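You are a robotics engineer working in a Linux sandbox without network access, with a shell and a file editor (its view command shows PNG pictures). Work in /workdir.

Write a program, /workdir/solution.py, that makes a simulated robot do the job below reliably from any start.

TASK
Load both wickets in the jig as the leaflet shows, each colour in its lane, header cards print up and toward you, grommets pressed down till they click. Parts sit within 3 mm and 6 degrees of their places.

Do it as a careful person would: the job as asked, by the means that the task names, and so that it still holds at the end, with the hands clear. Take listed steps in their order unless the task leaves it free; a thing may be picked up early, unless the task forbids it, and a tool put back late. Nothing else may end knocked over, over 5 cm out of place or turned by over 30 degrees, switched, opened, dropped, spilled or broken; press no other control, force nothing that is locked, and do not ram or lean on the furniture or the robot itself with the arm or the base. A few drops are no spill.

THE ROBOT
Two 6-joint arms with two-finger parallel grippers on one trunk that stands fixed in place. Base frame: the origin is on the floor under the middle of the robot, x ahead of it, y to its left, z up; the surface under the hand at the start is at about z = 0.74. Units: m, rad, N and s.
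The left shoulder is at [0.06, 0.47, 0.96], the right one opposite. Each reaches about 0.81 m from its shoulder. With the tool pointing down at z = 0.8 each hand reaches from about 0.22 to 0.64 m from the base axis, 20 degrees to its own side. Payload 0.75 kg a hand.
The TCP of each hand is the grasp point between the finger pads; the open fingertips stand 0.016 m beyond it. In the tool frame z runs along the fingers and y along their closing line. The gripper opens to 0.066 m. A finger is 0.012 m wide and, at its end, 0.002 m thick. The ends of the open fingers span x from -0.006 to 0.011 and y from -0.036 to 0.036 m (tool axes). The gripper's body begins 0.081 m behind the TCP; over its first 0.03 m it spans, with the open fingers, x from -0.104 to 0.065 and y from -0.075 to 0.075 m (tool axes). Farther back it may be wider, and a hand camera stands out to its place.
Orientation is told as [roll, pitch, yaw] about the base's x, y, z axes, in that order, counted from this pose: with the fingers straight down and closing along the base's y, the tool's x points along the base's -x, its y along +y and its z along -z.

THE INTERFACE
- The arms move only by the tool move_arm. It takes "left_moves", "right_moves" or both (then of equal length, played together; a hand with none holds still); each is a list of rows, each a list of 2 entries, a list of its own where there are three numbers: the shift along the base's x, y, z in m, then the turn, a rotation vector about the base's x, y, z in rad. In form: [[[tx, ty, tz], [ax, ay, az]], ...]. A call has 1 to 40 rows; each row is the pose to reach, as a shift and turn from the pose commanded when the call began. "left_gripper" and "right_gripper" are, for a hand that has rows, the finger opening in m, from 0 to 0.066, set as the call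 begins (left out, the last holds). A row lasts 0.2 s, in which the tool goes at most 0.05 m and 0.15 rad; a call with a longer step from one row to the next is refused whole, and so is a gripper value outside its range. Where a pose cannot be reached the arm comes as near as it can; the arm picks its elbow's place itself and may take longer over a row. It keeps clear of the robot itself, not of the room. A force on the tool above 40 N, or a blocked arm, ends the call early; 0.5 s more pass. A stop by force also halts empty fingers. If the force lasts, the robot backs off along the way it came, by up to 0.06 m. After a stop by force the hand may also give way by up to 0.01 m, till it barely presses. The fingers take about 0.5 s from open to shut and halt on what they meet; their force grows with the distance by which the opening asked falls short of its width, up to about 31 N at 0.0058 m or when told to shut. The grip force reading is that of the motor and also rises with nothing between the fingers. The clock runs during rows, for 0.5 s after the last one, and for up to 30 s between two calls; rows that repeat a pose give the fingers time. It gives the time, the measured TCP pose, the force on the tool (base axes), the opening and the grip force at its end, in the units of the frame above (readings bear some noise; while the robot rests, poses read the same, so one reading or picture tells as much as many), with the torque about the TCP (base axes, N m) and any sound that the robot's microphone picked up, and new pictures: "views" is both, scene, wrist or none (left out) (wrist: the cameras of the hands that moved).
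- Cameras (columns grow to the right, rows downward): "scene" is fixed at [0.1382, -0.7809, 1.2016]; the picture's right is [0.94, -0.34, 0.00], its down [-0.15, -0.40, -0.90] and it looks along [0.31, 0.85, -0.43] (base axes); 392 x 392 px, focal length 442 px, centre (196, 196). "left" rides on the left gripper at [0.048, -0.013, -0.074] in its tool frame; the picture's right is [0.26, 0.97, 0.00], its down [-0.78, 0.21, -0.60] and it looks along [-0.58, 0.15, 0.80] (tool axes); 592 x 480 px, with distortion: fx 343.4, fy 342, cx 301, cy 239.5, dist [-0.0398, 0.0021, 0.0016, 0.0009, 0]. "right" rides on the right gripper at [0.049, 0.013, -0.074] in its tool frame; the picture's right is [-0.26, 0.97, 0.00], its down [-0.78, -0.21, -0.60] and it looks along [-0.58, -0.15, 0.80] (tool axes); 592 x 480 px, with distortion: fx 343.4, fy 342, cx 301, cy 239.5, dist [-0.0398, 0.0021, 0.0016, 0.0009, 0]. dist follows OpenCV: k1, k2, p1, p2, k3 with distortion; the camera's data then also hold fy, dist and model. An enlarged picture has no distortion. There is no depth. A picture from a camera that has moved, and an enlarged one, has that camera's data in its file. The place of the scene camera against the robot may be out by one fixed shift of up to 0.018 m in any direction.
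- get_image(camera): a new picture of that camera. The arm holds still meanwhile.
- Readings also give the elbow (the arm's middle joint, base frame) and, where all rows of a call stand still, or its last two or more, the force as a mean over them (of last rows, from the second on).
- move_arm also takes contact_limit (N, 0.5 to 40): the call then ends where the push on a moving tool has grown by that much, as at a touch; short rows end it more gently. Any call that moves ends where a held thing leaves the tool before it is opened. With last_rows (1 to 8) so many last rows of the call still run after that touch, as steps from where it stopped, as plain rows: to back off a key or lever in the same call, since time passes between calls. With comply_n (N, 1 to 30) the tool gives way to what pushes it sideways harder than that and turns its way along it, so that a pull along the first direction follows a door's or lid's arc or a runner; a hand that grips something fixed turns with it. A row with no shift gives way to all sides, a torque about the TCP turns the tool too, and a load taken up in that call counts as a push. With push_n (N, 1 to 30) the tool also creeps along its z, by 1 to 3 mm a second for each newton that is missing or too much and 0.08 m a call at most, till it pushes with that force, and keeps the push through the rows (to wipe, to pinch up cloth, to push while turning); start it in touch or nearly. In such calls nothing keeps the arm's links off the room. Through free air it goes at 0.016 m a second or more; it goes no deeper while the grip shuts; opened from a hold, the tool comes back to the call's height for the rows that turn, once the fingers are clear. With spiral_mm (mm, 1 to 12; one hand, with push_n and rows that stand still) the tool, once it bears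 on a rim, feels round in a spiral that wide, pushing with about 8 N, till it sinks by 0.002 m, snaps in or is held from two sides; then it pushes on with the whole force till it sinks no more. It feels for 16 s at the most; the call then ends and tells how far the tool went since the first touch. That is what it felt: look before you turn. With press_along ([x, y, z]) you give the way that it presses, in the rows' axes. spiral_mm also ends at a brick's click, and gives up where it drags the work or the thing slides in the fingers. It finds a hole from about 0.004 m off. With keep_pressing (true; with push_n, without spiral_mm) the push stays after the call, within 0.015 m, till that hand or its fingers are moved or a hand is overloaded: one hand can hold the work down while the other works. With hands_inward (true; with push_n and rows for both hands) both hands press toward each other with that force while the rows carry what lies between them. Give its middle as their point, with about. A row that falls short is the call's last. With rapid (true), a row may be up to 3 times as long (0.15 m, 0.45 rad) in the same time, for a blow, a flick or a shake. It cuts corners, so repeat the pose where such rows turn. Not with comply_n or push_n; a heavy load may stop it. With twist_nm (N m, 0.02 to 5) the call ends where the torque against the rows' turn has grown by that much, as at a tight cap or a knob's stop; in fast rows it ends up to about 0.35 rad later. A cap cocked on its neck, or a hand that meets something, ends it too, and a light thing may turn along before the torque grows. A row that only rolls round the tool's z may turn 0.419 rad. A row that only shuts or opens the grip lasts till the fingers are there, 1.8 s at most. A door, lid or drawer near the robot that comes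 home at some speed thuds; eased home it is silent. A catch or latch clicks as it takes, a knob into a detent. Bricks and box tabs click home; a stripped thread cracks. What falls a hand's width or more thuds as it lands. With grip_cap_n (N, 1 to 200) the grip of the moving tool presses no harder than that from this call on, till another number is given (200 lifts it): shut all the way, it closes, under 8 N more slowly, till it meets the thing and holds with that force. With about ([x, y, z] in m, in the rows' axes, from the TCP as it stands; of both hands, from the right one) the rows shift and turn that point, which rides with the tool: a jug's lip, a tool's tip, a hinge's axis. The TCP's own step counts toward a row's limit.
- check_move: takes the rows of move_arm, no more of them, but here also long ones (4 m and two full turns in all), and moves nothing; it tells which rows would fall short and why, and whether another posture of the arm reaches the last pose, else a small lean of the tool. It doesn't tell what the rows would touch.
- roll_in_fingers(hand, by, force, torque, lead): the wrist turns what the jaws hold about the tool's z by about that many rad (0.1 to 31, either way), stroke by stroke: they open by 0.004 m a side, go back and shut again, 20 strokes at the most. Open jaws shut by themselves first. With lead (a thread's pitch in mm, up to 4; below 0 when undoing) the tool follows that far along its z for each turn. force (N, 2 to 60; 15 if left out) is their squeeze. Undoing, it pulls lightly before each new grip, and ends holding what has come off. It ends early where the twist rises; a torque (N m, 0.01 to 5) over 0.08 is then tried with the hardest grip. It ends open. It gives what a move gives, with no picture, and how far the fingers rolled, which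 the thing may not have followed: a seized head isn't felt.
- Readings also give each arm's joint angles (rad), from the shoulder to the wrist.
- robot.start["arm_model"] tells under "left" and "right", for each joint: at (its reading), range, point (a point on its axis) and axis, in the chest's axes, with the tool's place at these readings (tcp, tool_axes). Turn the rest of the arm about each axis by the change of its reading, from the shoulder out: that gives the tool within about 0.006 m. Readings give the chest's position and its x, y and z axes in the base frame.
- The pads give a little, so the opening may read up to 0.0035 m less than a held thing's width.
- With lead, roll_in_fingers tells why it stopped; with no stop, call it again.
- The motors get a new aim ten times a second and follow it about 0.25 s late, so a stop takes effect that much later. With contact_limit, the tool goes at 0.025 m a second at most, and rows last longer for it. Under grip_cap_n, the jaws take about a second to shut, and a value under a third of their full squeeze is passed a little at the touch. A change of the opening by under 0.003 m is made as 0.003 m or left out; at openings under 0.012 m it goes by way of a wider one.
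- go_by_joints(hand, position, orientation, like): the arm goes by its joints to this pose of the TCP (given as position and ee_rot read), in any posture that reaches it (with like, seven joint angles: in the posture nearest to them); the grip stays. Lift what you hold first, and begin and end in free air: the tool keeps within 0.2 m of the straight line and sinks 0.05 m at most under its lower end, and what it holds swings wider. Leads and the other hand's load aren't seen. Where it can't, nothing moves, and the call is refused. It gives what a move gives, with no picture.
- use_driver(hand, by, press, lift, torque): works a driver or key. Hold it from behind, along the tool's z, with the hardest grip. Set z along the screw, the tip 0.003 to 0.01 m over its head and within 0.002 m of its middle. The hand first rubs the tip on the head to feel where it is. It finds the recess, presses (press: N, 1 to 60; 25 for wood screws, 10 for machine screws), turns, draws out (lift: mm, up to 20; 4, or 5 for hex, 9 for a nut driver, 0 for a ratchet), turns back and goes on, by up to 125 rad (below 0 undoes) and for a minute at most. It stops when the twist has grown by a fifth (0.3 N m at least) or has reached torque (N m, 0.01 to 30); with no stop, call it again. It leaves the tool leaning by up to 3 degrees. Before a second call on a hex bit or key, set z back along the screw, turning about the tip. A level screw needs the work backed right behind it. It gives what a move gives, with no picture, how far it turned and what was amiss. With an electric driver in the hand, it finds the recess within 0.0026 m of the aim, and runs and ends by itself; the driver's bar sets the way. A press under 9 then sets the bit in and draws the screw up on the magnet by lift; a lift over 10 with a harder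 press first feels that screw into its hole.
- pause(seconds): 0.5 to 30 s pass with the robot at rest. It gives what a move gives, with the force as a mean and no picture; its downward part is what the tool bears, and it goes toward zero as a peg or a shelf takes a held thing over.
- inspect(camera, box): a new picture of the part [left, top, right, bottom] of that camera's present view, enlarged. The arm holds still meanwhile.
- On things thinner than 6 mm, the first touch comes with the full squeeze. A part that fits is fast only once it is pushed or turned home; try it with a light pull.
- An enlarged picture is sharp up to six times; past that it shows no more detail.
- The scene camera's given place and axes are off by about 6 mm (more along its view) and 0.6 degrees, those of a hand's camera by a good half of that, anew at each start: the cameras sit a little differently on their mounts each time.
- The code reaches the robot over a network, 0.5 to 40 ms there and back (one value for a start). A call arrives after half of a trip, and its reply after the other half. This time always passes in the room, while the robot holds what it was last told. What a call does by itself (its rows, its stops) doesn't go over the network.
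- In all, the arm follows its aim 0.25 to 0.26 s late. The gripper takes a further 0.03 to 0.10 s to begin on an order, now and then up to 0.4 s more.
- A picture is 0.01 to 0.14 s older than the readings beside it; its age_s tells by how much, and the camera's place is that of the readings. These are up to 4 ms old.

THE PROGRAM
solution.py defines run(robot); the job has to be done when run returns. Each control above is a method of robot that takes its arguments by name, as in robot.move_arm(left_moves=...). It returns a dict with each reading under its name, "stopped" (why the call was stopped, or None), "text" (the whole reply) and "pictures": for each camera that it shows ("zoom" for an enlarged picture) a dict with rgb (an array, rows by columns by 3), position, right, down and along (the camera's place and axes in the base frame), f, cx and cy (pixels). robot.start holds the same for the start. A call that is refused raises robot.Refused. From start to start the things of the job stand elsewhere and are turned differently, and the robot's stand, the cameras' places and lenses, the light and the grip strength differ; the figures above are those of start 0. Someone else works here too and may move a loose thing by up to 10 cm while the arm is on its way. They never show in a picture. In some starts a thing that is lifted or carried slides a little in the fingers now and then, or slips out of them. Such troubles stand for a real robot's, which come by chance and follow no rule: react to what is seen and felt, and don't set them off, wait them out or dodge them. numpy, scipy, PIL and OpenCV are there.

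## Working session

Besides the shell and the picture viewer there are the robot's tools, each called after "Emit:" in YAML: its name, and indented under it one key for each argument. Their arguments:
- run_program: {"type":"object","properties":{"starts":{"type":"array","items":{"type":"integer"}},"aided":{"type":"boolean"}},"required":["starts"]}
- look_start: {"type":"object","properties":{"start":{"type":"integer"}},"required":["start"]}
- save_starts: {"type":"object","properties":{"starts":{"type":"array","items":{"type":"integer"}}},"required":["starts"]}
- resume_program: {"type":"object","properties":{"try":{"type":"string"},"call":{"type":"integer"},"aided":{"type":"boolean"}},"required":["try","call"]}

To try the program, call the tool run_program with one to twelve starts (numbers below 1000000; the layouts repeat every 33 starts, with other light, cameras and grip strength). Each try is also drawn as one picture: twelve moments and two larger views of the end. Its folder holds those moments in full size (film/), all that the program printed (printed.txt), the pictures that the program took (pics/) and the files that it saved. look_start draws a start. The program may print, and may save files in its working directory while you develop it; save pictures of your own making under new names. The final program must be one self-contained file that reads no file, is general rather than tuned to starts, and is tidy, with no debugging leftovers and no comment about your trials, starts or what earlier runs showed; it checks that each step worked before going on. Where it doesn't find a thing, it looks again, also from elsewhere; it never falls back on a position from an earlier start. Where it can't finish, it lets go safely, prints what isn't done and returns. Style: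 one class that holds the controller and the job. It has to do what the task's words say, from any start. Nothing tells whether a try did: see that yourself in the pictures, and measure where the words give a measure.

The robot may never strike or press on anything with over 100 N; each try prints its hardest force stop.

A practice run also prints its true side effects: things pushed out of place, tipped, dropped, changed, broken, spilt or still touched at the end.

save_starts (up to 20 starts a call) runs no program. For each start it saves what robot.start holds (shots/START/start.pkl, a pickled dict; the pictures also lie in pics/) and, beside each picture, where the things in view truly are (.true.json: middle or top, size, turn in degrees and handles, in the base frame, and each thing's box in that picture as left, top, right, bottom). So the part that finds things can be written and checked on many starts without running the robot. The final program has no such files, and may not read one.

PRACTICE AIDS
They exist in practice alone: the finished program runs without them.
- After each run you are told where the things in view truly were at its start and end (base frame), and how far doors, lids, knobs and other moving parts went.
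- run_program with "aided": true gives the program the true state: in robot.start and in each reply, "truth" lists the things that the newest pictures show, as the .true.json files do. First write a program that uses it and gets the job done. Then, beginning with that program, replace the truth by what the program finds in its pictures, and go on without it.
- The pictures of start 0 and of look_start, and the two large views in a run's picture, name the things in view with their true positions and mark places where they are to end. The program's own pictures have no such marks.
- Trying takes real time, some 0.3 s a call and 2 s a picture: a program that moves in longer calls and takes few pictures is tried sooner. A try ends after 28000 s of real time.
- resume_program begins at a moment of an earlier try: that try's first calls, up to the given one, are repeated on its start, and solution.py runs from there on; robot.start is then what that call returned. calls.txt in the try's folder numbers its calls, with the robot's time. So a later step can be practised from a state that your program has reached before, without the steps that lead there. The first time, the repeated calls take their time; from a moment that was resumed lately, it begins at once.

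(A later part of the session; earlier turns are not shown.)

View /workdir/dev/t.png

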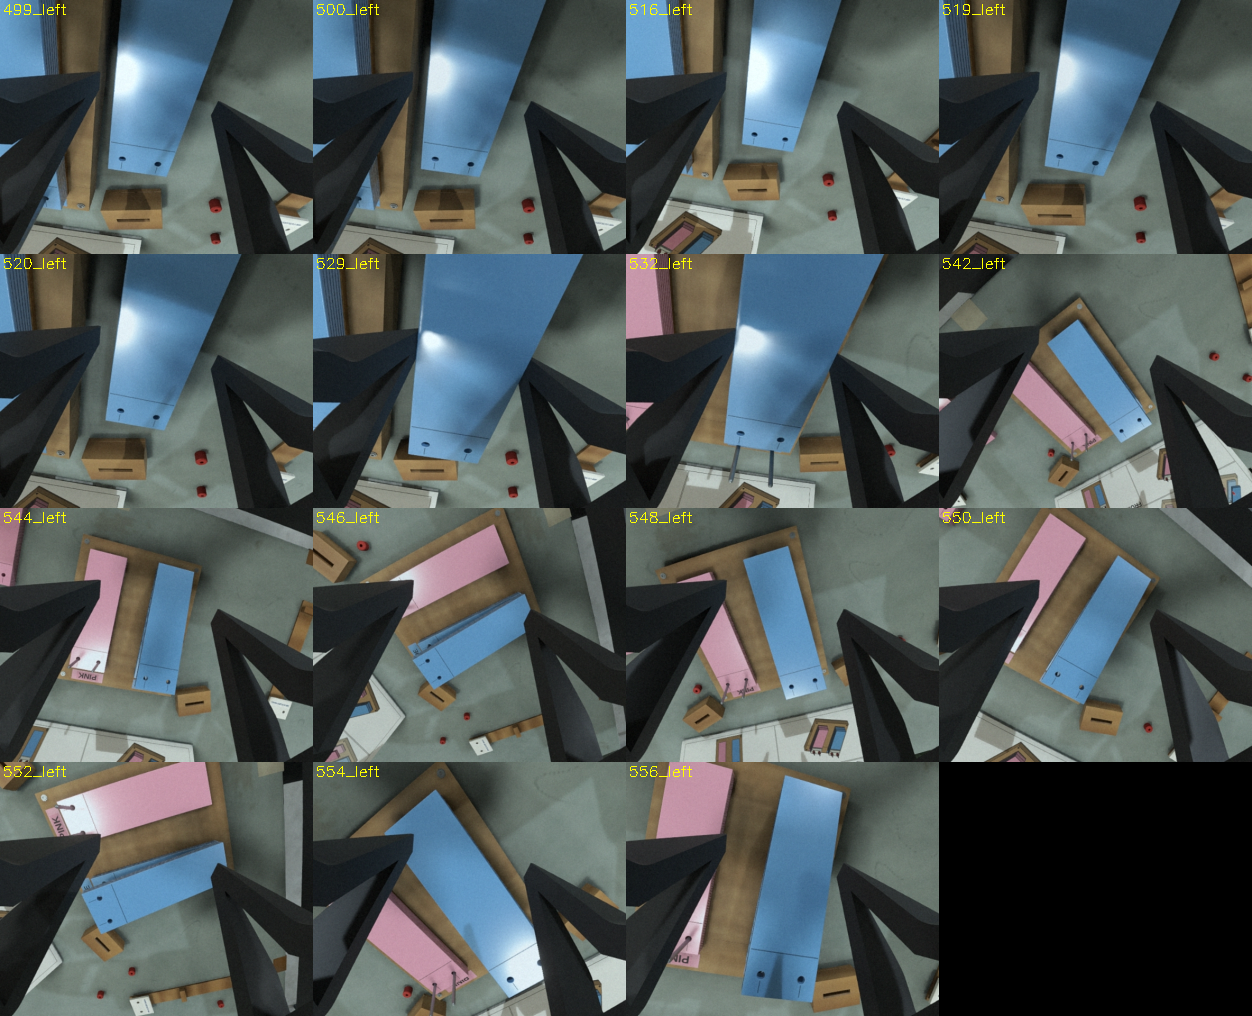

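```bash
cd /workdir && sed -n 960,1380p solution.py
```

```text
                        for other in self.arms:
                            other.base = arm.base
                    return view
        raise Trouble("the jig wasn't found")

    def sight_jig(self, view, doubt):
        """Adds a view's sight of the jig to the calibration; doubt is how far (m) it may be from its place."""
        spread = np.array([1, 1, 0.7, 2, 2, 3]) * doubt
        fit = self.locate("jig", np.eye(4), [view], spread, without=self.of_kind("jig"))
        if fit.support > 0.6 and fit.count > 60:
            self.note_sighting(view, "jig", fit)
            return True
        return False

    def prepare_arm(self, arm):
        """Calibrates an arm on views of the jig from many sides. Returns the views."""
        views, sighted = [self.find_jig(arm)], 1
        for x, y, distance, yaw, lean in JIG_VIEWS:
            target = (x, y * arm.outward, JIG_TOP)
            view = self.look_at(arm, target, distance, np.radians(yaw) * arm.outward, np.radians(lean))
            if view and self.sight_jig(view, 0.008 if sighted < 4 else 0.003):
                views.append(view)
                sighted += 1
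            if sighted == 9:
                break
        if sighted < 6:
            raise Trouble(f"the {arm.side} arm couldn't be calibrated")
        for view in views:
            view.camera = self.tool(arm, view.q) @ arm.mount
        return views

    def overview(self, arm):
        """Views of this arm's half of the table."""
        spots = apply(arm.base, [(x, y * arm.outward + 0.03, TABLE_Z) for x, y in TABLE_VIEWS])
        views = [self.look_at(arm, spot, 0.38, 0, -0.35) for spot in spots]
        return [view for view in views if view]

    # ---------------------------------------------------------------- survey

    def best_views(self, kind, pose, views):
        """The three views that show a thing best: the nearer and the more complete, the better."""
        def exposure(view):
            points = self.visible_edges(view, kind, pose, solids[:0], 12)[0]
            local = apply(inverse(view.camera) @ pose, points)
            shown = sample(view.free, project(view, local)[None])[0] * (local[:, 2] > 0.02)
            return np.mean(shown * ~hidden(view.camera[:3, 3], apply(pose, points), solids)) ** 3 / length(local).mean()

        solids = self.solids()
        return sorted(views, key=exposure, reverse=True)[:3]

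    def fit_resting(self, kind, guess, views, doubt, without=()):
        """Fits a thing that may be off its guess by doubt (m) along the table, but hardly in height or tilt."""
        points = apply(guess, corners(BOXES[kind]))
        reach = min(length((points - points.mean(0))[:, :2]).max(), 0.12)
        turn = {"grommet": 1e-4, "wicket": 0.03}.get(kind, doubt / reach) if guess[2, 2] > 0.7 else doubt / reach
        tilt = 0.02 if kind == "wicket" else 0.005
        return self.locate(kind, guess, views, (doubt, doubt, 0.0015, tilt, tilt, turn), frame(points.mean(0)), without)

    def fit_anyhow(self, kind, guess, views, doubt, without=()):
        """Fits a thing whose ends may be off its guess by doubt (m) in any direction."""
        half = np.ptp(BOXES[kind], axis=0) / 2
        turns = (0.1, 0.1, 1e-4) if kind == "grommet" else doubt / np.sqrt(half @ half - half ** 2)
        return self.locate(kind, guess, views, (doubt, doubt, doubt, *turns), without=without)

    def recognise(self, kind, guess, views, fitter, doubt):
        """Fits a thing, either way round, to the views that show it best. None unless it fits well."""
        views, middle = self.best_views(kind, guess, views), frame(BOXES[kind].mean(0))
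        ways = [guess, guess @ middle @ spin(2, np.pi) @ inverse(middle)][:1 + (kind in FLAT)]
        fit = max((fitter(kind, way, views, doubt) for way in ways), key=lambda fit: fit.merit)
        shown = fit.colour > 0.4 and fit.shown >= {"wicket": 0.45, "grommet": 0.15}.get(kind, 0)
        return fit if fit.support > 0.5 and fit.count > 20 and shown and not self.taken(kind, fit.pose) else None

    @staticmethod
    def is_plainly_grommet(kind, fit):
        """Whether its colour vouches for a grommet, whose edges are faint when it lies on its side."""
        return kind == "grommet" and fit.shown > 0.6

    def taken(self, kind, pose):
        """Whether a thing at this pose would have its middle in a known thing. A wicket has room for other things."""
        spots = [(apply(inverse(thing.pose), middle_of(kind, pose)), BOXES[thing.kind]) for thing in self.things
                 if (thing.kind == "wicket") == (kind == "wicket")]
        return any((spot > low).all() and (spot < high).all() for spot, (low, high) in spots)

    def covers(self, kind, pose):
        """Whether a thing at this pose would lie over or under a known one of its kind."""
        spots = [apply(inverse(thing.pose), middle_of(kind, pose)) for thing in self.of_kind(kind)]
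        return any(((spot > BOXES[kind][0]) & (spot < BOXES[kind][1]))[:2].all() for spot in spots)

    def add(self, kind, pose, astray=False):
        """Notes a thing; astray tells that it no longer lies where it did at the start."""
        self.things.append(Record(kind=kind, pose=pose, astray=astray, blank=False, placed=False, snapped=False))
        return self.things[-1]

    def forget(self, thing):
        """Strikes a thing that isn't where it was; a wicket may have gone together with its holder."""
        self.last_seen = middle_of(thing.kind, thing.pose) * (1, 1, 0)
        gone = [thing] + [holder for holder in self.of_kind("holder")
                          if thing.kind == "wicket" and length(holder.pose[:3, 3] - thing.pose[:3, 3]) < 0.01]
        self.things = [other for other in self.things if not any(other is item for item in gone)]

    def lose(self, arm):
        """Notes that the held part has slipped out."""
        self.forget(arm.held)
        arm.held = None

    def missing(self):
        """The kinds of which too few things are known."""
        return [kind for kind, count in COUNTS.items() if len(self.of_kind(kind)) < count]

    def find_leaflet(self, views):
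        """Adds the leaflet if it shows: its foot gives its line, and its sides its place on that line."""
        kind, solids, fits = "leaflet", self.solids(), []
        for guess in self.candidates(kind, views, BEHIND_JIG, 0, 3):
            if abs(heading(guess)) < 0.6:
                pose = self.fit_resting(kind, guess, self.best_views(kind, guess, views), 0.012).pose
                poses = pose @ frame(grid([0], np.arange(-0.22, 0.22, 0.002), [0]))
                scores = sum(self.agreement(self.clues(view, kind, pose, solids), poses, 2) for view in views)
                fit = self.recognise(kind, poses[scores.argmax()], views, self.fit_resting, 0.004)
                fits += [(scores.max(), fit.pose)] if fit else []
        if fits:
            self.add(kind, max(fits, key=lambda fit: fit[0])[1])

    def survey(self, views, area, kinds):
        """Adds the things of these kinds that lie level in the area, on the table or on a card rest."""
        for kind in filter(COLOURS.get, kinds):
            guesses = [guess for height in ((REST_TOP, 0) if kind in CARDS else (0,))
                       for guess in self.candidates(kind, views, area, height, COUNTS[kind] + 2)
                       if not self.taken(kind, guess)]
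            fits = [self.recognise(kind, guess, views, self.fit_resting, 0.004) for guess in guesses]
            for fit in sorted(filter(None, fits), key=lambda fit: -fit.merit):
                if kind in self.missing() and not self.covers(kind, fit.pose):
                    card = self.add(kind, fit.pose)
                    if kind == "backing" and card.pose[2, 3] > REST_TOP / 2 and len(self.of_kind("rest")) < 2:
                        self.add("rest", card.pose @ frame((-0.03, 0, -REST_TOP)))

    def check_holders(self):
        """Takes a close look for a missing wicket at each holder that isn't known to have one."""
        for holder in self.of_kind("holder"):
            guess = raised(holder.pose, SLOT_FLOOR)
            if "wicket" in self.missing() and not self.taken("wicket", guess):
                wicket = self.add("wicket", guess)
                middle, yaw = middle_of("wicket", guess), wrap(2 * heading(guess)) / 2
                view = self.look_at(self.nearest_arm(middle), middle, 0.22, yaw, -0.2)
                if not (view and self.measure(wicket, view, 0.002)):
                    self.things.pop()

    def dropped(self, kind, seat, spots, relief):
        """The poses in which a part comes to rest on a relief when it is let down at each x, y and yaw."""
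        seat = frame(-middle_of(kind, seat)) @ seat
        spheres = np.float32(self.part_spheres(kind, seat))
        tips = np.cross(spheres[:, :3] / np.maximum(abs(spheres[:, :3]).max(0), 0.02) ** 2, (0, 0, 1))
        poses = frame(spots * (1, 1, 0), spots * (0, 0, 1))
        for step in np.geomspace(0.008, 0.0002, 22):  # the side that bears is raised till the middle lies lowest
            centres = apply(np.float32(poses), spheres[:, :3])
            needs = sample(relief.heights, (centres[..., 1::-1] - relief.corner[::-1]) / relief.cell) - centres[..., 2]
            poses = poses @ frame(turn=step * tips)[needs.argmax(1)]
        poses[:, 2, 3] = needs.max(1) + spheres[0, 3]
        return poses @ seat

    def likely_poses(self, kind, seat, views, area, relief):
        """The few distinct poses of a dropped part in the area that agree best with the views."""
        alike = solids_of(thing for thing in self.things if kind in COLOURS and thing.kind in COLOURS
                          and length(np.subtract(COLOURS[thing.kind], COLOURS[kind])[:2]) < 0.2)
        clues = [self.clues(view, kind, frame(view.camera[:3, 3] * (1, 1, 0) + (0.1, 0, 0)) @ seat, alike[:0])
                 for view in views]
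        for clue in clues:
            if kind == "wicket":
                clue.field = self.edge_field(1.5 * clue.thin, clue.free)
            if clue.colour is not None:
                clue.colour[silhouette(clue.view, clue.view.camera, alike) & (clue.colour > 0)] = 0
        size = np.ptp(BOXES[kind], axis=0).max()
        count = 15000 + int(6e5 * np.ptp(area, axis=0).prod())
        spots = self.random.uniform([*area[0], -np.pi], [*area[1], np.pi], (count, 3))
        for blur, keep, scatter in ((6, 1000, 0.004), (4, 400, 0.002), (2.5, 400, 0)):
            poses = [self.dropped(kind, seat, some, relief) for some in np.array_split(spots, 1 + len(spots) // 10000)]
            scores = np.concatenate([sum(self.agreement(clue, some, blur) for clue in clues) for some in poses])
            best = np.argsort(-scores)[:keep]
            poses, spots = np.concatenate(poses)[best], np.repeat(spots[best], 15, 0)
            spots += self.random.normal(size=spots.shape) * scatter * np.array([1, 1, 2 / size])
        distinct = []
        while len(poses) and len(distinct) < 3:
            distinct.append(poses[0])
            poses = poses[length(middle_of(kind, poses) - middle_of(kind, poses[0])) > 0.012]
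        return distinct

    def best_fit(self, kind, views, area):
        """The best fit, or None, of a thing that lies anyhow in the area: in its place, on the table or on others."""
        xs, ys = (np.arange(low - 0.1, high + 0.1, 0.002) for low, high in np.transpose(area))
        heights = ground(grid(xs, ys), self.solids(without=self.of_kind("wicket", "leaflet")))
        relief = Record(heights=np.float32(heights).reshape(len(xs), -1), corner=np.float32([xs[0], ys[0]]), cell=0.002)
        guesses = [place.pose for place in self.places if place.kind == kind and not place.thing][:1]
        if kind == "wicket" and guesses:
            poses, clues = wedged(guesses[0]), [self.clues(view, kind, guesses[0], solids_of([])) for view in views]
            guesses.append(poses[sum(self.agreement(clue, poses, 3) for clue in clues).argmax()])
        for seat in seats(kind):
            guesses += self.likely_poses(kind, seat, views, area, relief)
        fits = filter(None, (self.recognise(kind, guess, views, self.fit_anyhow, 0.003) for guess in guesses))
        return max(fits, key=lambda fit: fit.merit, default=None)

    def look_round(self, point, distance, turn):
        """Views of a point from three sides, with the known things blanked out."""
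        arm = self.nearest_arm(point)
        views = [self.look_at(arm, point, distance, yaw + turn, lean)
                 for yaw, lean in ((-0.8, -0.3), (0, -0.55), (0.8, -0.3))]
        views = [view for view in views if view]
        for view in views:
            self.mask_known(view)
        return views

    def gather(self, kind, views, area):
        """Adds a missing thing that shows in the views, if a closer look bears it out."""
        fit = self.best_fit(kind, views, area)
        if fit:
            middle = middle_of(kind, fit.pose)
            views = self.look_round(middle, 0.16 + 0.5 * np.ptp(BOXES[kind], axis=0).max(), 0.3)
            fit = views and self.best_fit(kind, views, middle[:2] + [[-0.03], [0.03]])
        if fit and (fit.support > 0.65 or self.is_plainly_grommet(kind, fit)):
            self.add(kind, fit.pose, astray=True)

    def nearest_arm(self, point):
        return min(self.arms, key=lambda arm: length(apply(arm.base, arm.shoulder) - point))

    def search(self):
        """Looks for the missing things: where one was last seen, also from close by, then over the whole table."""
        patches = apply(self.arms[0].base, grid((0.32, 0.57), np.arange(-0.46, 0.6, 0.21), [TABLE_Z]))
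        patches = [(patch, 0.34) for patch in patches[np.argsort(length(patches - self.last_seen))]]
        for turn, (patch, distance) in product((0, 0.6), [(self.last_seen, 0.34), (self.last_seen, 0.18), *patches]):
            if not self.missing() or not self.patience:
                return
            self.patience -= 1
            views, area = self.look_round(patch, distance, turn), patch[:2] + distance * np.array([[-0.41], [0.41]])
            for kind in self.missing() if views else ():
                if kind == "wicket":
                    self.check_holders()
                if kind in self.missing():
                    self.gather(kind, views, area)
                if kind != "grommet" and kind in self.missing():
                    self.survey(views, area, [kind])

    # ---------------------------------------------------------------- planning

    @staticmethod
    def ways(kind):
        """The turns under which a part stays the same."""
        return spin(2, np.radians(np.arange(0, 360, {"grommet": 15, "wicket": 180}.get(kind, 360))))

    def holds(self, kind):
        """The ways to hold a part: tool poses in its frame, widths, costs and whether the camera faces the holes."""
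        leans, around = np.radians(np.arange(-50, 51, 5)), np.radians(np.arange(0, 360, 15))
        if kind == "grommet":
            rows = grid([0], [0], [0.0065], around, leans, [0.014], [0])
        elif kind == "wicket":
            leans = np.radians(np.r_[-150:-110:10, -110:111:5, 120:151:10])
            rows = np.vstack([grid([0], [0], [0.052, 0.07], [0, np.pi], leans, [0.036], [0]),
                              grid([0], [LEG_Y, -LEG_Y], [0.052, 0.07], around, leans, [0.004], [1.5])])
        else:
            middle = BOXES[kind][:, 0].mean()
            along = [0.004] if kind == "header" else np.arange(-0.06, 0.061, 0.015)
            height = 0.004 if kind in WADS else -0.002
            rows = grid(middle + np.array(along), [0], [height], [0, np.pi], leans, [0.056], [0])
            rows[:, 6] = ((rows[:, 0] - middle) / 0.035) ** 2
            if kind == "header":
                rows = np.vstack([rows, grid([middle], [0], [-0.002], [np.pi / 2, -np.pi / 2], leans, [0.042], [2])])
            rows[:, 2] += 0.005 * abs(np.sin(rows[:, 4]))
        yaws, leans, widths, costs = rows[:, 3:].T
        pinch = TIP - (0, 0, 0.002 * (kind == "wicket"))
        poses = frame(rows[:, :3]) @ spin(2, yaws) @ spin(1, -leans) @ DOWN @ frame(-pinch)
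        if kind == "wicket":  # a camera in its plane measures it badly
            costs = costs + 4 * np.exp(-(apply(poses, EYE)[:, 0] / 0.025) ** 2)
        own = np.array([planes(block) for block in blocks(kind)])
        usable = self.room_for_hand(poses, widths, own, floor=-1) > 0.001
        return Record(poses=poses[usable], widths=widths[usable], costs=costs[usable],
                      facing=((yaws == 0) | (kind not in FLAT))[usable])

    def makeshift_holds(self, thing):
        """More ways to hold a part as it lies, good enough to take it out into the open.

        A flat part on a slant may be taken with upright fingers, too, and a grommet from any side like a ball.
        """
        if thing.kind == "grommet":
            yaws, leans, rolls = np.radians(grid(np.arange(0, 360, 15), np.arange(-45, 46, 15), (-20, 0, 20))).T
            tools = frame(middle_of(thing.kind, thing.pose)) @ spin(2, yaws) @ spin(1, -leans) @ spin(0, rolls)
            poses = inverse(thing.pose) @ tools @ DOWN @ frame((0, 0, 0.002) - TIP)
            widths = np.round(0.012 * abs(poses[:, 2, 1]) + 0.014 * length(poses[:, :2, 1]), 3)
            clear = self.room_for_hand(thing.pose @ poses, widths, self.loaded(), floor=-1) > 0.001
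            costs = 500 * abs(widths - 0.014) + 3 * abs(rolls) + LAST_RESORT * ~clear
            return Record(poses=poses, widths=widths, costs=costs)
        holds = self.holds(thing.kind)
        if thing.kind == "wicket":
            return holds
        roll = np.arctan2(*thing.pose[2, 1:3])
        level = spin(0, -roll) @ frame((0, 0, -BOXES[thing.kind][1, 1] * abs(np.sin(roll))))
        return Record(poses=np.concatenate([holds.poses, level @ holds.poses]), costs=np.tile(holds.costs, 2),
                      widths=np.append(holds.widths, holds.widths * np.cos(roll)))

    @staticmethod
    def gape(width):
        """The opening with which the fingers pass a part of this width."""
        return min(width + 0.012, OPEN) if width else 0.0

    def room_for_hand(self, poses, widths, solids, floor=0.0):
        """The clearance of the hand at each pose, its fingers opened to pass these widths."""
        gaps = np.zeros(len(poses))
        for width in np.unique(widths):
            alike = widths == width
            gaps[alike] = self.clearance(poses[alike], self.hand_spheres(self.gape(width)), solids, floor)
        return gaps

    def strain(self, arm, kind, poses, holds, solids=None, care=0.6, most_lean=MOST_LEAN):
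        """The cost of each hold (columns) on a part at each pose (rows); infinite where it can't be had.

        care is the weight of the tool's lean.
        """
        tools = poses[:, None] @ holds.poses
        q, room = self.joints_for(arm, tools)
        leans = np.arccos(np.clip(-tools[..., 2, 2], -1, 1))
        costs = 0.02 / (abs(room) + 0.02) + 0.05 * q[..., 5] ** 2 + 0.4 / q[..., 2] ** 4
        costs += care * (leans ** 2 + 6 * leans ** 4)
        costs += sum(2 * np.exp(-(length(q - shunned) / 0.25) ** 2) for shunned in arm.shunned)
        costs[(room <= 0) | (leans > most_lean)] = np.inf
        if solids is not None:
            rows, columns = np.nonzero(costs < np.inf)
            tools, widths = tools[rows, columns], holds.widths[columns]
            bottoms = apply(poses, corners(BOXES[kind]))[rows, :, 2].min(-1)
            tips = apply(tools, finger_blocks(0)[0])[..., 2].min(-1)
            tools[:, 2, 3] += np.maximum(bottoms + 0.0015 - tips, 0)
            gaps = np.minimum(*(self.room_for_hand(raised(tools, rise), widths, solids) for rise in (0, 0.02)))
            reachable = self.joints_for(arm, raised(tools, 0.06))[1] > -0.1
            tightness = 0.0005 / (np.maximum(gaps, 0) + 0.0005) - 2000 * np.minimum(gaps, 0)
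            costs[rows, columns] += np.where((gaps > -0.003) & reachable, tightness, np.inf)
        return costs

    @staticmethod
    def standoff(poses, openings, solids):
        """How far the tool must rise from each pose till its fingertips, so far apart, clear what is under them."""
        tips = finger_blocks(0)[:2, ::2] + np.multiply.outer(openings, [[(0, 0.5, 0)], [(0, -0.5, 0)]])
        tips = apply(poses, tips.reshape(-1, 8, 3))
        return (ground(tips, solids) - tips[..., 2]).max(-1)

    def overreach(self, thing, holds, widths):
        """How far each hold must be raised lest the fingers shut on a thing under a card as well; mostly zero."""
        poses, solids = thing.pose @ holds, self.solids(without=[thing])
        wide, narrow = (self.standoff(poses, widths + play, solids) + 0.0015 for play in (0.01, -0.003))
        return np.where((narrow > np.maximum(wide + 0.002, 0)) & (widths > 0) & (thing.kind in CARDS), narrow, 0)

    def pick_costs(self, arm, thing, holds, solids):
        """The cost of each hold on a part where it lies; a stray one may be hidden from the camera or on a stack."""
        costs = holds.costs + self.strain(arm, thing.kind, thing.pose[None], holds, solids)[0]
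        if thing.astray:
            eyes = apply(raised(thing.pose @ holds.poses, 0.03), EYE)
            costs += 3 * hidden(middle_of(thing.kind, thing.pose), eyes, solids)
            costs += 8 * (self.overreach(thing, holds.poses, holds.widths) > 0)
        return costs

    def grasp_for(self, thing, holds, solids):
        """The cheapest of the holds on a part where it lies, with either arm."""
        costs = [self.pick_costs(arm, thing, holds, solids) for arm in self.arms]
        arm, hold = np.unravel_index(np.argmin(costs), np.shape(costs))
        return Record(cost=np.min(costs), arm=self.arms[arm], thing=thing,
                      hold=holds.poses[hold], width=holds.widths[hold])

    def spots(self, kind, seat, solids):
        """Free spots on the table or the jig where a part can be put down so, and costs for the cramped ones."""
        spots = self.random.uniform((0.2, -0.3, -np.pi), (0.55, 0.4, np.pi), (12000, 3))
        poses = frame(apply(self.arms[0].base, spots * (1, 1, 0)) * (1, 1, 0), spots * (0, 0, 1))
        footing = apply(poses, np.clip(apply(seat, corners(BOXES[kind])), -0.04, 0.04))
        on_jig = ((footing > BOXES["jig"][0]) & (footing < BOXES["jig"][1]))[..., :2].all((1, 2))
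        poses[on_jig, 2, 3] = JIG_TOP
        spheres = self.part_spheres(kind, seat)
        gaps = self.clearance(poses, spheres, solids, floor=-1)
        if on_jig.any():
            gaps[on_jig] = self.clearance(poses[on_jig], spheres, solids[1:], floor=-1)
        free = np.flatnonzero(gaps > 0.008)[:1500]
        return poses[free] @ seat, 0.01 / gaps[free]

    def plan(self, thing, place, later=None):
        """The cheapest way to take a part to its place, straight or by a spot where it is put down first.

        With later, the solids that will be there when the part is due, it is only put down for now.
        """
        kind, holds, now = thing.kind, self.holds(thing.kind), self.solids(without=[thing])
        then = now if later is None else np.concatenate([now, later])
        ways, care, routes, picks, sets = self.ways(kind), 3 if kind == "grommet" else 1.4, [], {}, {}
        for arm in self.arms:
            ends = self.strain(arm, kind, place.pose @ ways, holds, then, care) + np.where(holds.facing, 0, np.inf)
            picks[arm.side] = self.pick_costs(arm, thing, holds, now)
            sets[arm.side] = holds.costs + ends.min(0)
            costs = picks[arm.side] + ends + (0 if later is None else np.inf)
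            way, hold = np.unravel_index(costs.argmin(), costs.shape)
            routes.append(Record(cost=costs.min(), arm=arm, hold=hold, way=ways[way], spot=None))
        if min(route.cost for route in routes) > DETOUR + 1:
            spots, cramped = self.spots(kind, seats(kind)[0], then)
            for giver, taker in product(self.arms if len(spots) else [], repeat=2):
                chosen = np.arange(len(spots))
                for obstacles in (None, then):
                    first, second = (self.via(arm, kind, spots[chosen], holds, costs[arm.side], obstacles)
                                     for arm, costs in ((giver, picks), (taker, sets)))
                    costs = first.min(1) + second.min(1) + cramped[chosen]
                    costs += length(spots[chosen, :3, 3] - thing.pose[:3, 3])
                    best = np.argsort(costs)[:80]
                    chosen = chosen[best]
                hold = first[best[0]].argmin()
                routes.append(Record(cost=costs[best[0]] + DETOUR, arm=giver, hold=hold, spot=spots[chosen[0]]))
        route = min(routes, key=lambda route: route.cost)
        route.thing, route.width, route.hold = thing, holds.widths[route.hold], holds.poses[route.hold]
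        return route

    def loose(self, kind):
        """The parts of a kind that aren't placed yet, from right to left."""
        return sorted((thing for thing in self.of_kind(kind) if not thing.placed), key=lambda thing: thing.pose[1, 3])

    def choose(self, place):
        """The route of the loose part that suits a place: one that is astray, else the one on the same side."""
        things = self.loose(place.kind)
        if not things:
            raise Trouble(f"no {place.kind} was found")
        rank = sum(other.kind == place.kind and not other.thing and other.pose[1, 3] < place.pose[1, 3]
                   for other in self.places)
        for thing in things:
            if thing.kind == "grommet" and thing.pose[2, 2] < 0.5:  # it lies on its side, so either end may come up
                cost, pose = self.plan(thing, place).cost, thing.pose
```

```bash
cd /workdir && sed -n 1380,1800p solution.py
```

```text
                cost, pose = self.plan(thing, place).cost, thing.pose
                thing.pose = pose @ frame((0, 0, BOXES["grommet"][1, 2]), (np.pi, 0, 0))
                thing.pose = pose if cost < self.plan(thing, place).cost else thing.pose
        routes = [self.plan(thing, place) for thing in things]
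        costs = [length(thing.pose[:3, 3] - place.pose[:3, 3]) if place.kind in WADS else 10 * abs(n - rank)
                 for n, thing in enumerate(things)]
        costs = [cost + min(route.cost, 30) - 50 * route.thing.astray for route, cost in zip(routes, costs)]
        return routes[np.argmin(costs)]

    def far_grommet(self):
        """A route that brings near a grommet which the loaded jig would put out of easy reach, or None."""
        later, holds = solids_of(self.places[:-4]), self.holds("grommet")
        for thing, place in zip(self.loose("grommet"), sorted(self.places[-4:], key=lambda place: place.pose[1, 3])):
            now = self.solids(without=[thing])
            then = np.concatenate([now, later])
            if self.grasp_for(thing, holds, then).cost > self.grasp_for(thing, holds, now).cost + 0.5:
                route = self.plan(thing, place, later)
                if route.cost < np.inf:
                    return route
        return None

    def via(self, arm, kind, spots, holds, costs, solids):
        """The costs of the holds with the strain at each spot added; only the cheapest holds are tried."""
        upright = -(spots[0] @ holds.poses)[:, 2, 2] > np.cos(MOST_LEAN)
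        tried = np.argsort(np.where(upright, costs, np.inf))[:40]
        total = np.full((len(spots), len(costs)), np.inf)
        some = Record(poses=holds.poses[tried], widths=holds.widths[tried])
        total[:, tried] = costs[tried] + self.strain(arm, kind, spots, some, solids)
        return total

    # ---------------------------------------------------------------- handling

    def go_over(self, arm, pose, opening=None):
        """Travels to a tool pose in free air."""
        self.take_turn(arm)
        self.travel(arm, self.joints_for(arm, pose)[0], opening)

    def widest(self, pose, least):
        """The widest opening, which hides the least from the camera, for which there is room at a tool pose."""
        for opening in (OPEN, 0.045, 0.03):
            if opening > least and self.clearance(pose[None], self.hand_spheres(opening), self.solids())[0] > 0.006:
                return opening
        return least

    def measure(self, thing, view, doubt):
        """Measures a resting thing anew. False if it doesn't show where it was, None if that place is hidden."""
        fit = self.fit_resting(thing.kind, thing.pose, [view], doubt, [thing])
        if fit.count < 15:
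            return None
        if fit.support < (0.4 if self.is_plainly_grommet(thing.kind, fit) else 0.6 if fit.colour > 0.4 else 0.75):
            return False
        thing.pose = fit.pose
        return True

    def confirm(self, arm, thing, doubt):
        """Measures a part with the hand's camera, or strikes it; a stray grommet may be hidden. Returns the view."""
        view = self.look(arm)
        shows = self.measure(thing, view, doubt)
        if not (shows or shows is None and thing.kind == "grommet" and thing.astray):
            self.forget(thing)
            raise Trouble(f"the {thing.kind} isn't where it was")
        return view

    @staticmethod
    def shows_print(view, header):
        """Whether a header's top is more mottled along its line of print than along its bare end."""
        def mottle(x):
            spots = grid(x + np.linspace(-0.002, 0.002, 5), np.linspace(-0.018, 0.018, 73), [BOXES["header"][1, 2]])
            pixels = project(view, apply(inverse(view.camera) @ header.pose, spots)).reshape(5, -1, 2)
            shades = np.log(sample(view.image, pixels)[..., 0] + 4)
            return np.percentile(abs(shades - cv2.blur(shades, (9, 1))), 60)

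        return mottle(-0.014) > min(2.2 * mottle(0.009), 0.03)

    def reach(self, route):
        """Measures a part from close by and brings the fingers to its hold, but no deeper than what lies under them."""
        arm, thing, hold = route.arm, route.thing, route.hold
        clear = apply(thing.pose, corners(BOXES[thing.kind]))[:, 2].max() - apply(thing.pose @ hold, TIP)[2] + 0.02
        opening = self.widest(raised(thing.pose @ hold, clear), self.gape(route.width))
        self.go_over(arm, raised(thing.pose @ hold, clear + 0.01), opening)
        for doubt in (0.003, 0.001):
            self.settle(arm, raised(thing.pose @ hold, clear))
            view = self.confirm(arm, thing, doubt)
        if thing.kind == "header" and not thing.blank and not self.shows_print(view, thing):
            thing.blank = True
            raise Trouble("a header lies print down")
        standoff = self.standoff(thing.pose @ hold, self.gape(route.width), self.solids())[0] - 0.0005
        pose = raised(thing.pose @ hold, max(standoff, self.overreach(thing, hold, route.width)[0]))
        self.set_fingers(arm, self.gape(route.width))
        self.approach(arm, raised(pose, 0.005), TIP, 0.0008)
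        self.sink(arm, pose, TIP)

    def grasp(self, route):
        """Shuts the fingers on a part."""
        arm, thing = route.arm, route.thing
        self.reach(route)
        self.set_fingers(arm, 0, SQUEEZE.get(thing.kind, 12))
        for _ in range(3):
            if arm.opening > route.width + 0.002:  # the fingertips drag on what lies under them
                self.nod(arm, 0.0007)
        if thing.kind not in SQUEEZE:
            self.set_fingers(arm, 0)
        least = 0.012 if thing.kind == "grommet" else route.width  # a grommet may turn between the pads
        if not least - 0.0045 < arm.opening < route.width + 0.002:
            self.forget(thing)
            raise Trouble(f"the fingers missed the {thing.kind}")
        arm.grip = inverse(self.tool(arm)) @ thing.pose
        arm.grip[1, 3] = inverse(route.hold)[1, 3]
        arm.held, arm.width = thing, arm.opening

    def ways_out(self, thing, fixed):
        """Level shifts clear of the fixed solids: first those after which a part is best taken, then into the open."""
        kind, holds = thing.kind, self.holds(thing.kind)
        pose = levelled(kind, thing.pose) if kind in FLAT else thing.pose
        shifts = grid(np.linspace(-0.04, 0.04, 9), np.linspace(-0.04, 0.04, 9), [0])
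        spheres = self.part_spheres(kind, pose)
        stages = [frame(share * shifts + (0, 0, 0.001)) for share in (0, 0.2, 0.5, 0.8, 1.1)]
        gaps, all_gaps = (np.array([self.clearance(stage, spheres, solids, floor=-1) for stage in stages])
                          for solids in (fixed, self.solids(without=[thing])))
        costs = [holds.costs + self.strain(arm, kind, frame(0.7 * shifts) @ pose, holds, fixed) for arm in self.arms]
        costs = np.min(costs, (0, 2)) + 10 * length(shifts) + 2 * (all_gaps.min(0) < gaps.min(0) - 0.001)
        openness = 3 * np.minimum(gaps[-1], 0.03) + length(shifts) + self.random.random(len(shifts)) / 50
        costs = np.minimum(costs, 50 - openness)
        usable = (gaps.min(0) >= np.minimum(gaps[0], 0.0005)) & shifts.any(1)
        return shifts[usable][np.argsort(costs[usable])]

    @staticmethod
    def purchase(thing, way):
        """Where the shut fingertips come down to move a part that way, and how far they go before it follows."""
        if thing.kind in FLAT:
            return apply(thing.pose, BOXES[thing.kind].mean(0) * (1, 1, 2)), 0.0
        if thing.kind == "grommet":
            return middle_of(thing.kind, thing.pose) - 0.016 * way - (0, 0, 0.003), 0.006
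        along = way @ thing.pose[:3, 2]  # the wire is pushed by its bar or by the inside of a leg
        height, slack = (-0.011, 0.007) if along > 0.7 else (0.015, 0.007) if along < -0.7 else (0.035, 0.013)
        return apply(thing.pose, (0, 0, height)), slack

    def stroke(self, thing, shift):
        """The route of the shut fingertips that moves a part by a shift and keeps them off what is loaded."""
        way, solids = shift / length(shift), self.solids(without=[thing])
        spot, slack = self.purchase(thing, way)
        yaws, leans = np.radians(grid(np.arange(0, 360, 15), np.arange(-40, 41, 10))).T
        tools = frame(spot) @ spin(2, yaws) @ spin(1, -leans) @ DOWN @ frame(-TIP)
        stages = np.outer(np.linspace(0, 1, 5), shift + slack * way)
        heights = ground(spot + stages, solids)
        stages[:, 2] = np.minimum(heights - heights[0], 0)
        gaps = self.clearance(frame(stages[:, None]) @ tools, self.hand_spheres(0), self.loaded(), floor=-1).min(0)
        costs = np.where(gaps > 0.002, 0.005 / np.maximum(gaps, 0.002), np.inf)
        pushes = Record(poses=inverse(thing.pose) @ tools, widths=np.zeros(len(tools)), costs=costs)
        return Record(**vars(self.grasp_for(thing, pushes, solids)), shift=shift, run_up=slack * way)

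    def shove(self, route, light):
        """Drags a part that the fingers can't get round into the open, with their shut tips pressed down.

        The light things may be swept along; they are looked for anew.
        """
        arm, thing = route.arm, route.thing
        self.reach(route)
        start = frame(route.run_up) @ self.tool(arm)
        for _ in range(4):
            rest = self.miss(arm, frame(route.shift) @ start, TIP)[:3] * (1, 1, 0) @ arm.base[:3, :3]
            if length(rest) > 0.005 and np.hypot(*self.reply[arm.side + "_wrist_force"][:2]) < 16:
                rows = [[(share * rest).tolist(), [0, 0, 0]] for share in np.clip(np.linspace(-0.3, 1, 20), 0, 1)]
                self.read(self.robot.move_arm(**{arm.side + "_moves": rows}, push_n=4))
        self.anchor(arm)
        thing.pose = frame(self.miss(arm, start, TIP)[:3] * (-1, -1, 0)) @ thing.pose
        self.let_go(arm)
        for other in light:
            spheres = self.part_spheres(other.kind, np.eye(4))
            if self.clearance(other.pose[None], spheres, solids_of([thing]), floor=-1) < 0:
                self.forget(other)
        self.confirm(arm, thing, 0.01)

    def pick(self, route):
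        """Takes a part up and measures how it sits in the fingers."""
        self.grasp(route)
        self.rise(route.arm, 0.035, 0.005)
        self.check_grip(route.arm, self.look(route.arm))

    def check_grip(self, arm, view):
        """Measures how the held part sits in the fingers; where it has slid far, the fit is repeated from there.

        The least slip is believed unless a greater one fits clearly better, since distances show poorly.
        """
        thing, tool = arm.held, self.tool(arm, view.q)
        wire, rubber = thing.kind == "wicket", thing.kind == "grommet"
        force = self.reply[arm.side + "_grip_force"] * rubber
        for _ in range(3):
            squash = inverse(arm.grip) @ np.diag([1, 1 - SQUASH * force, 1, 1]) @ arm.grip
            slips = [(spread, tool @ frame(TIP)) for spread in (STEADY, COCKED if rubber else SLID)]
            if wire:  # held by one leg, it most likely twists about that
                pinch = thing.pose @ frame((0, 0, apply(inverse(arm.grip), TIP)[2]))
                slips.insert(0 if arm.width < LEG_Y else 2, (TWISTED, pinch))
            fits = [self.locate(thing.kind, thing.pose @ squash, [view], *slip, [thing]) for slip in slips]
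            scores = [(fit.support - 0.5) * min(fit.count / max(fits[0].count, 1), 1) for fit in fits]
            fit = fits[0] if scores[0] + (0.06 if wire else 0.02) > max(scores) else fits[np.argmax(scores)]
            if fit.support < 0.5:
                raise Trouble(f"the {thing.kind} doesn't show in the fingers")
            last, thing.pose = thing.pose, fit.pose @ np.linalg.inv(squash)
            arm.grip, slip = inverse(tool) @ thing.pose, twist(inverse(last) @ thing.pose)
            if fit is fits[0] or length(slip[:3]) < 0.005 and length(slip[3:]) < 0.07:
                return

    def lower(self, arm, pose):
        """Brings the held part to just over a pose, as near as the fingertips allow. Tells how far it fell short."""
        tips = apply(pose @ inverse(arm.grip), finger_blocks(arm.opening)[:2].reshape(-1, 3))
        bottom = apply(pose, corners(BOXES[arm.held.kind]))[:, 2].min()
        pose = raised(pose, max(bottom - tips[:, 2].min(), 0)) @ inverse(arm.grip)
        middle = apply(arm.grip, BOXES[arm.held.kind].mean(0))
        self.glide(arm, raised(pose, 0.003), 0.004)
        for _ in range(6):
            self.trim(arm, pose, middle, 0.0007, 5)
            if self.miss(arm, pose, middle)[2] > -0.002:
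                break
            self.nod(arm, -0.002)
        return -self.miss(arm, pose, middle)[2]

    def press(self, arm, pose):
        """Pushes the held grommet down on its line, harder step by step, and tells whether it snapped home."""
        point, snaps = arm.grip[:3, 3], self.snaps
        push = -2 * self.jacobian(arm, arm.q, point)[2] / STIFFNESS  # 2 N more
        self.set_fingers(arm, 0)
        for _ in range(20):
            self.follow(arm, [arm.command + push + self.correction(arm, pose, point)] * 2, 0.004)
            if self.snaps > snaps or self.reply[arm.side + "_wrist_force"][2] > 32:
                break
        arm.ways = np.zeros(6)
        self.follow(arm, [arm.q + self.lead(arm.q, arm.ways)] * 2, 0.01)
        self.trim(arm, pose, point, 0.0005, 6)
        return self.snaps > snaps

    def let_go(self, arm):
        """Opens the fingers and draws them up clear of the part."""
        arm.held = None
        self.set_fingers(arm, self.gape(arm.opening + 0.002))
        self.nod(arm, 0.006)
        self.rise(arm, 0.045)
        self.set_fingers(arm, self.widest(self.tool(arm), min(arm.opening, OPEN)))

    def put_down(self, arm, spot):
        """Puts the held part down at a free spot."""
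        self.go_over(arm, raised(spot, 0.03) @ inverse(arm.grip))
        with suppress(Trouble):
            self.check_grip(arm, self.look(arm))
        self.settle(arm, raised(spot, 0.012) @ inverse(arm.grip))
        self.lower(arm, spot)
        thing = arm.held
        self.let_go(arm)
        thing.pose, thing.astray = spot, True
        self.confirm(arm, thing, 0.002)

    def set_aside(self, arm):
        """Puts the held part down wherever it can be taken up afresh."""
        thing, solids = arm.held, self.solids(without=[arm.held])
        upright = thing.kind in FLAT or thing.kind == "grommet" and thing.pose[2, 2] > 0.7
        attitude = seats(thing.kind)[0] if upright else thing.pose
        spots, costs = self.spots(thing.kind, grounded(thing.kind, attitude), solids)
        hold = Record(poses=inverse(arm.grip)[None], widths=np.array([arm.opening]))
        costs += self.strain(arm, thing.kind, spots, hold, solids)[:, 0]
        if np.min(costs, initial=np.inf) == np.inf:
            costs = length(spots[:, :3, 3] - thing.pose[:3, 3])
        self.rise(arm, max(0.1 - thing.pose[2, 3], 0))
        self.put_down(arm, spots[costs.argmin()])

    def measure_wicket(self, lane, view):
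        """Measures how a wicket stands in its slot, from all views since it was last touched."""
        lane.views.append(view)
        guess, spread = lane.wicket.pose, (0.0007, 0.0005, 0.0007, 0.02, 0.04, 0.02)
        fit = self.locate("wicket", guess, lane.views, spread, guess, [lane.wicket])
        if fit.support > 0.5 and fit.count > 10:
            lane.wicket.pose = fit.pose

    def mouth(self, place, way):
        """The pose at which a part begins to go onto the legs or into the slot."""
        if place.kind == "wicket":
            return raised(place.pose, JIG_TOP - SLOT_FLOOR) @ way
        wicket = place.lane.wicket.pose
        turn = wrap(2 * heading(wicket)) / 2
        leg = (place.pose[1, 3] - place.lane.y) * np.sign(wicket[1, 1])
        return frame(apply(wicket, (0, leg, BOXES["wicket"][1, 2])), (0, 0, turn)) @ way

    def aim(self, arm, place, way):
        """Holds the part where the camera sees it beside its target, measures both, and gives the mouth."""
        kind, mouth = place.kind, self.mouth(place, way)
        ahead = -(mouth @ inverse(arm.grip))[:3, 0] * (1, 1, 0)
        ahead /= length(ahead)
        if kind in FLAT:
            height = max(mouth[2, 3] - 0.014 - BOXES[kind][1, 2], place.pose[2, 3] + 0.012)
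            beside = frame((0, 0, height - mouth[2, 3]) - 0.032 * ahead) @ mouth
        else:
            beside = frame(0.014 * ahead + (0, 0, 0.008)) @ mouth
        self.go_over(arm, raised(beside, mouth[2, 3] + 0.02 - beside[2, 3]) @ inverse(arm.grip))
        self.settle(arm, beside @ inverse(arm.grip))
        view = self.look(arm)
        self.check_grip(arm, view)
        if kind == "wicket":
            spread = (0.001, 0.001, 0.0007, 0.002, 0.002, 0.003)
            fit = self.locate("jig", np.eye(4), [view], spread, mouth, self.of_kind("jig"))
            return fit.pose @ mouth if fit.support > 0.6 else mouth
        self.measure_wicket(place.lane, view)
        mouth = self.mouth(place, way)
        self.rise(arm, mouth[2, 3] + 0.012 - arm.held.pose[2, 3])
        return mouth

    def thread(self, arm, mouth, depth):
        """Feeds the held part so deep through its mouth in short steps, on its line till it is guided or stalls."""
        pose, point = mouth @ inverse(arm.grip), arm.grip[:3, 3]
        self.settle(arm, raised(pose, 0.008), point)
        arc = arm.base[:3, :3] @ self.jacobian(arm, arm.q, point)[:3, 1]
        aimed = np.inf
        for _ in range(24):
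            height = -self.miss(arm, pose, point)[2]
            if height < -depth or height > aimed + 0.009:
                return
            aimed = min(aimed, height) - 0.002
            if height > -0.002:
                line = frame(arc / arc[2] * (height + 0.001)) @ pose
                self.trim(arm, line, point, 0.0005 + 0.1 * max(height - 0.002, 0), 8 if height > 0.001 else 1)
            self.nod(arm, -0.002)

    def insert(self, arm, place, way):
        """Threads the held part onto the legs or into the slot.

        Where it stalls, the height of the touch tells how far the camera misjudged its distance, and it
        is tried again, a little to each side. A wicket's distance is so unsure that it has to go down fully.
        A grommet that a stall has cocked in the fingers is given up, to be taken afresh.
        """
        wire, rubber, bias = place.kind == "wicket", place.kind == "grommet", np.zeros(3)
        depth, doubt = (0.011, 0.007) if wire else (0.006, 0 if rubber else 0.003)
        turned = [(0, 0, 1), (0, 0, -1)] if wire else []
        offsets = [(0, 0, 0), (0, 0, 0), *turned, (1, 0, 0), (-1, 0, 0), (0, 1, 0), (0, -1, 0), (2, 0, 0), (-2, 0, 0)]
        for _ in offsets:
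            mouth, (ahead, aside, turn) = self.aim(arm, place, way), offsets[place.stalls % len(offsets)]
            offset = 0.0013 * self.tool(arm)[:3, :2] @ (ahead, aside) * (1, 1, 0)
            self.thread(arm, frame(bias + offset) @ mouth @ spin(2, 0.07 * turn), depth + max(bias[2], 0))
            place.lane.views = []
            view = self.look(arm)
            self.check_grip(arm, view)
            height, sight = (arm.held.pose - mouth)[2, 3], (arm.held.pose - view.camera)[:3, 3]
            if height < min(bias[2], 0) - 0.75 * depth and not (wire and self.lower(arm, place.pose @ way) > 0.008):
                return
            bias = sight / min(sight[2], -0.05) * np.clip(height + 0.0007, -doubt, doubt)
            place.stalls += 1
            self.nod(arm, 0.012)
            self.rise(arm, 0.012)
            if rubber and arm.held.pose[2, 2] < np.cos(0.08):
                break
        raise Trouble(f"the {place.kind} doesn't go in")

    @staticmethod
    def is_threaded(thing, place):
        """Whether a part is on the legs, or in the slot, of an open place."""
        top = JIG_TOP if place.kind == "wicket" else SLOT_FLOOR + BOXES["wicket"][1, 2]
        play = 0.005 if place.kind == "grommet" else 0.007
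        return (thing.kind == place.kind and not place.thing and thing.pose[2, 3] < top - 0.003
                and thing.pose[2, 2] > 0.9 and length((thing.pose - place.pose)[:2, 3]) < play)

    @staticmethod
    def misfit(thing, place):
        """How far a part's middle is from where it belongs."""
        return length(middle_of(thing.kind, thing.pose) - middle_of(place.kind, place.pose))

    def seat(self, arm, place):
        """Lowers the threaded part home, presses a grommet till it snaps, lets go, and measures how it sits."""
        thing, poses = arm.held, place.pose @ self.ways(place.kind)
        pose = poses[np.argmin(abs(wrap(heading(poses) - heading(thing.pose))))]
        self.lower(arm, pose)
        if thing.kind == "grommet" and not thing.snapped:
            thing.snapped = self.press(arm, pose @ inverse(arm.grip))
        self.let_go(arm)
        thing.pose, place.tries = pose, place.tries + 1
        views = [self.look(arm), self.look_at(arm, middle_of(thing.kind, pose), 0.18, -0.7 * arm.outward, 0.1)]
        place.lane.views = [view for view in views if view]
        fit = self.fit_anyhow(thing.kind, pose, place.lane.views, 0.003 if thing.kind == "wicket" else 0.0015, [thing])
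        if fit.support > 0.4:
            thing.pose = fit.pose
        elif not thing.snapped:
            self.forget(thing)
            raise Trouble(f"the {thing.kind} doesn't show in its place")
        if thing.kind == "wicket":
            place.lane.wicket = thing
        home = self.misfit(thing, place) < 0.0025 and thing.snapped == (thing.kind == "grommet")
        if home or place.tries >= 3:
            thing.placed, place.thing = True, thing

    # ---------------------------------------------------------------- the job

    def read_lanes(self, views):
        """Lays out the places of all parts in the leaflet's order; the labels tell each lane's colour."""
        def blueness(y):
            shares = grid(np.linspace(0.1, 0.9, 5), np.linspace(0.1, 0.9, 9), [0])
            spots = LABEL[0] + shares * (LABEL[1] - LABEL[0]) + (0, y, 0)
            return sum(values_at(view, self.likeness(view, "blue") - self.likeness(view, "pink"), spots).sum()
                       for view in views)

        blue = max((LANE_Y, -LANE_Y), key=blueness)
        self.lanes = [Record(y=y, colour=colour, wicket=None, views=[]) for y, colour in zip((blue, -blue), WADS)]
        self.places, height = [], SLOT_FLOOR
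        for layer in ("wicket", "backing", "wad", "wad", "header", "grommet"):
            for lane, leg in product(self.lanes, (LEG_Y, -LEG_Y) if layer == "grommet" else (0,)):
                kind = lane.colour if layer == "wad" else layer
                pose = frame((0, lane.y + leg, height))
                self.places.append(Record(kind=kind, lane=lane, pose=pose, thing=None, stalls=0, tries=0))
            height = JIG_TOP if layer == "wicket" else height + BOXES[kind][1, 2]

    def get_ready(self):
        """Calibrates both arms and finds all things."""
        views = []
        for arm in self.arms:
            self.anchor(arm)
        for arm in self.arms:
            views += self.prepare_arm(arm) + self.overview(arm)
        self.add("pedestal", self.arms[0].base @ frame((0, 0, TABLE_Z)))
        self.read_lanes(views)
        self.find_leaflet(views)
        for y in (0, 0.15, -0.15):
            if not self.of_kind("leaflet"):
                views += self.look_round(np.array([0.1, y, 0]), 0.4, 0)
                self.find_leaflet(views)
        self.survey(views, TABLE, self.missing())
        self.check_holders()
```

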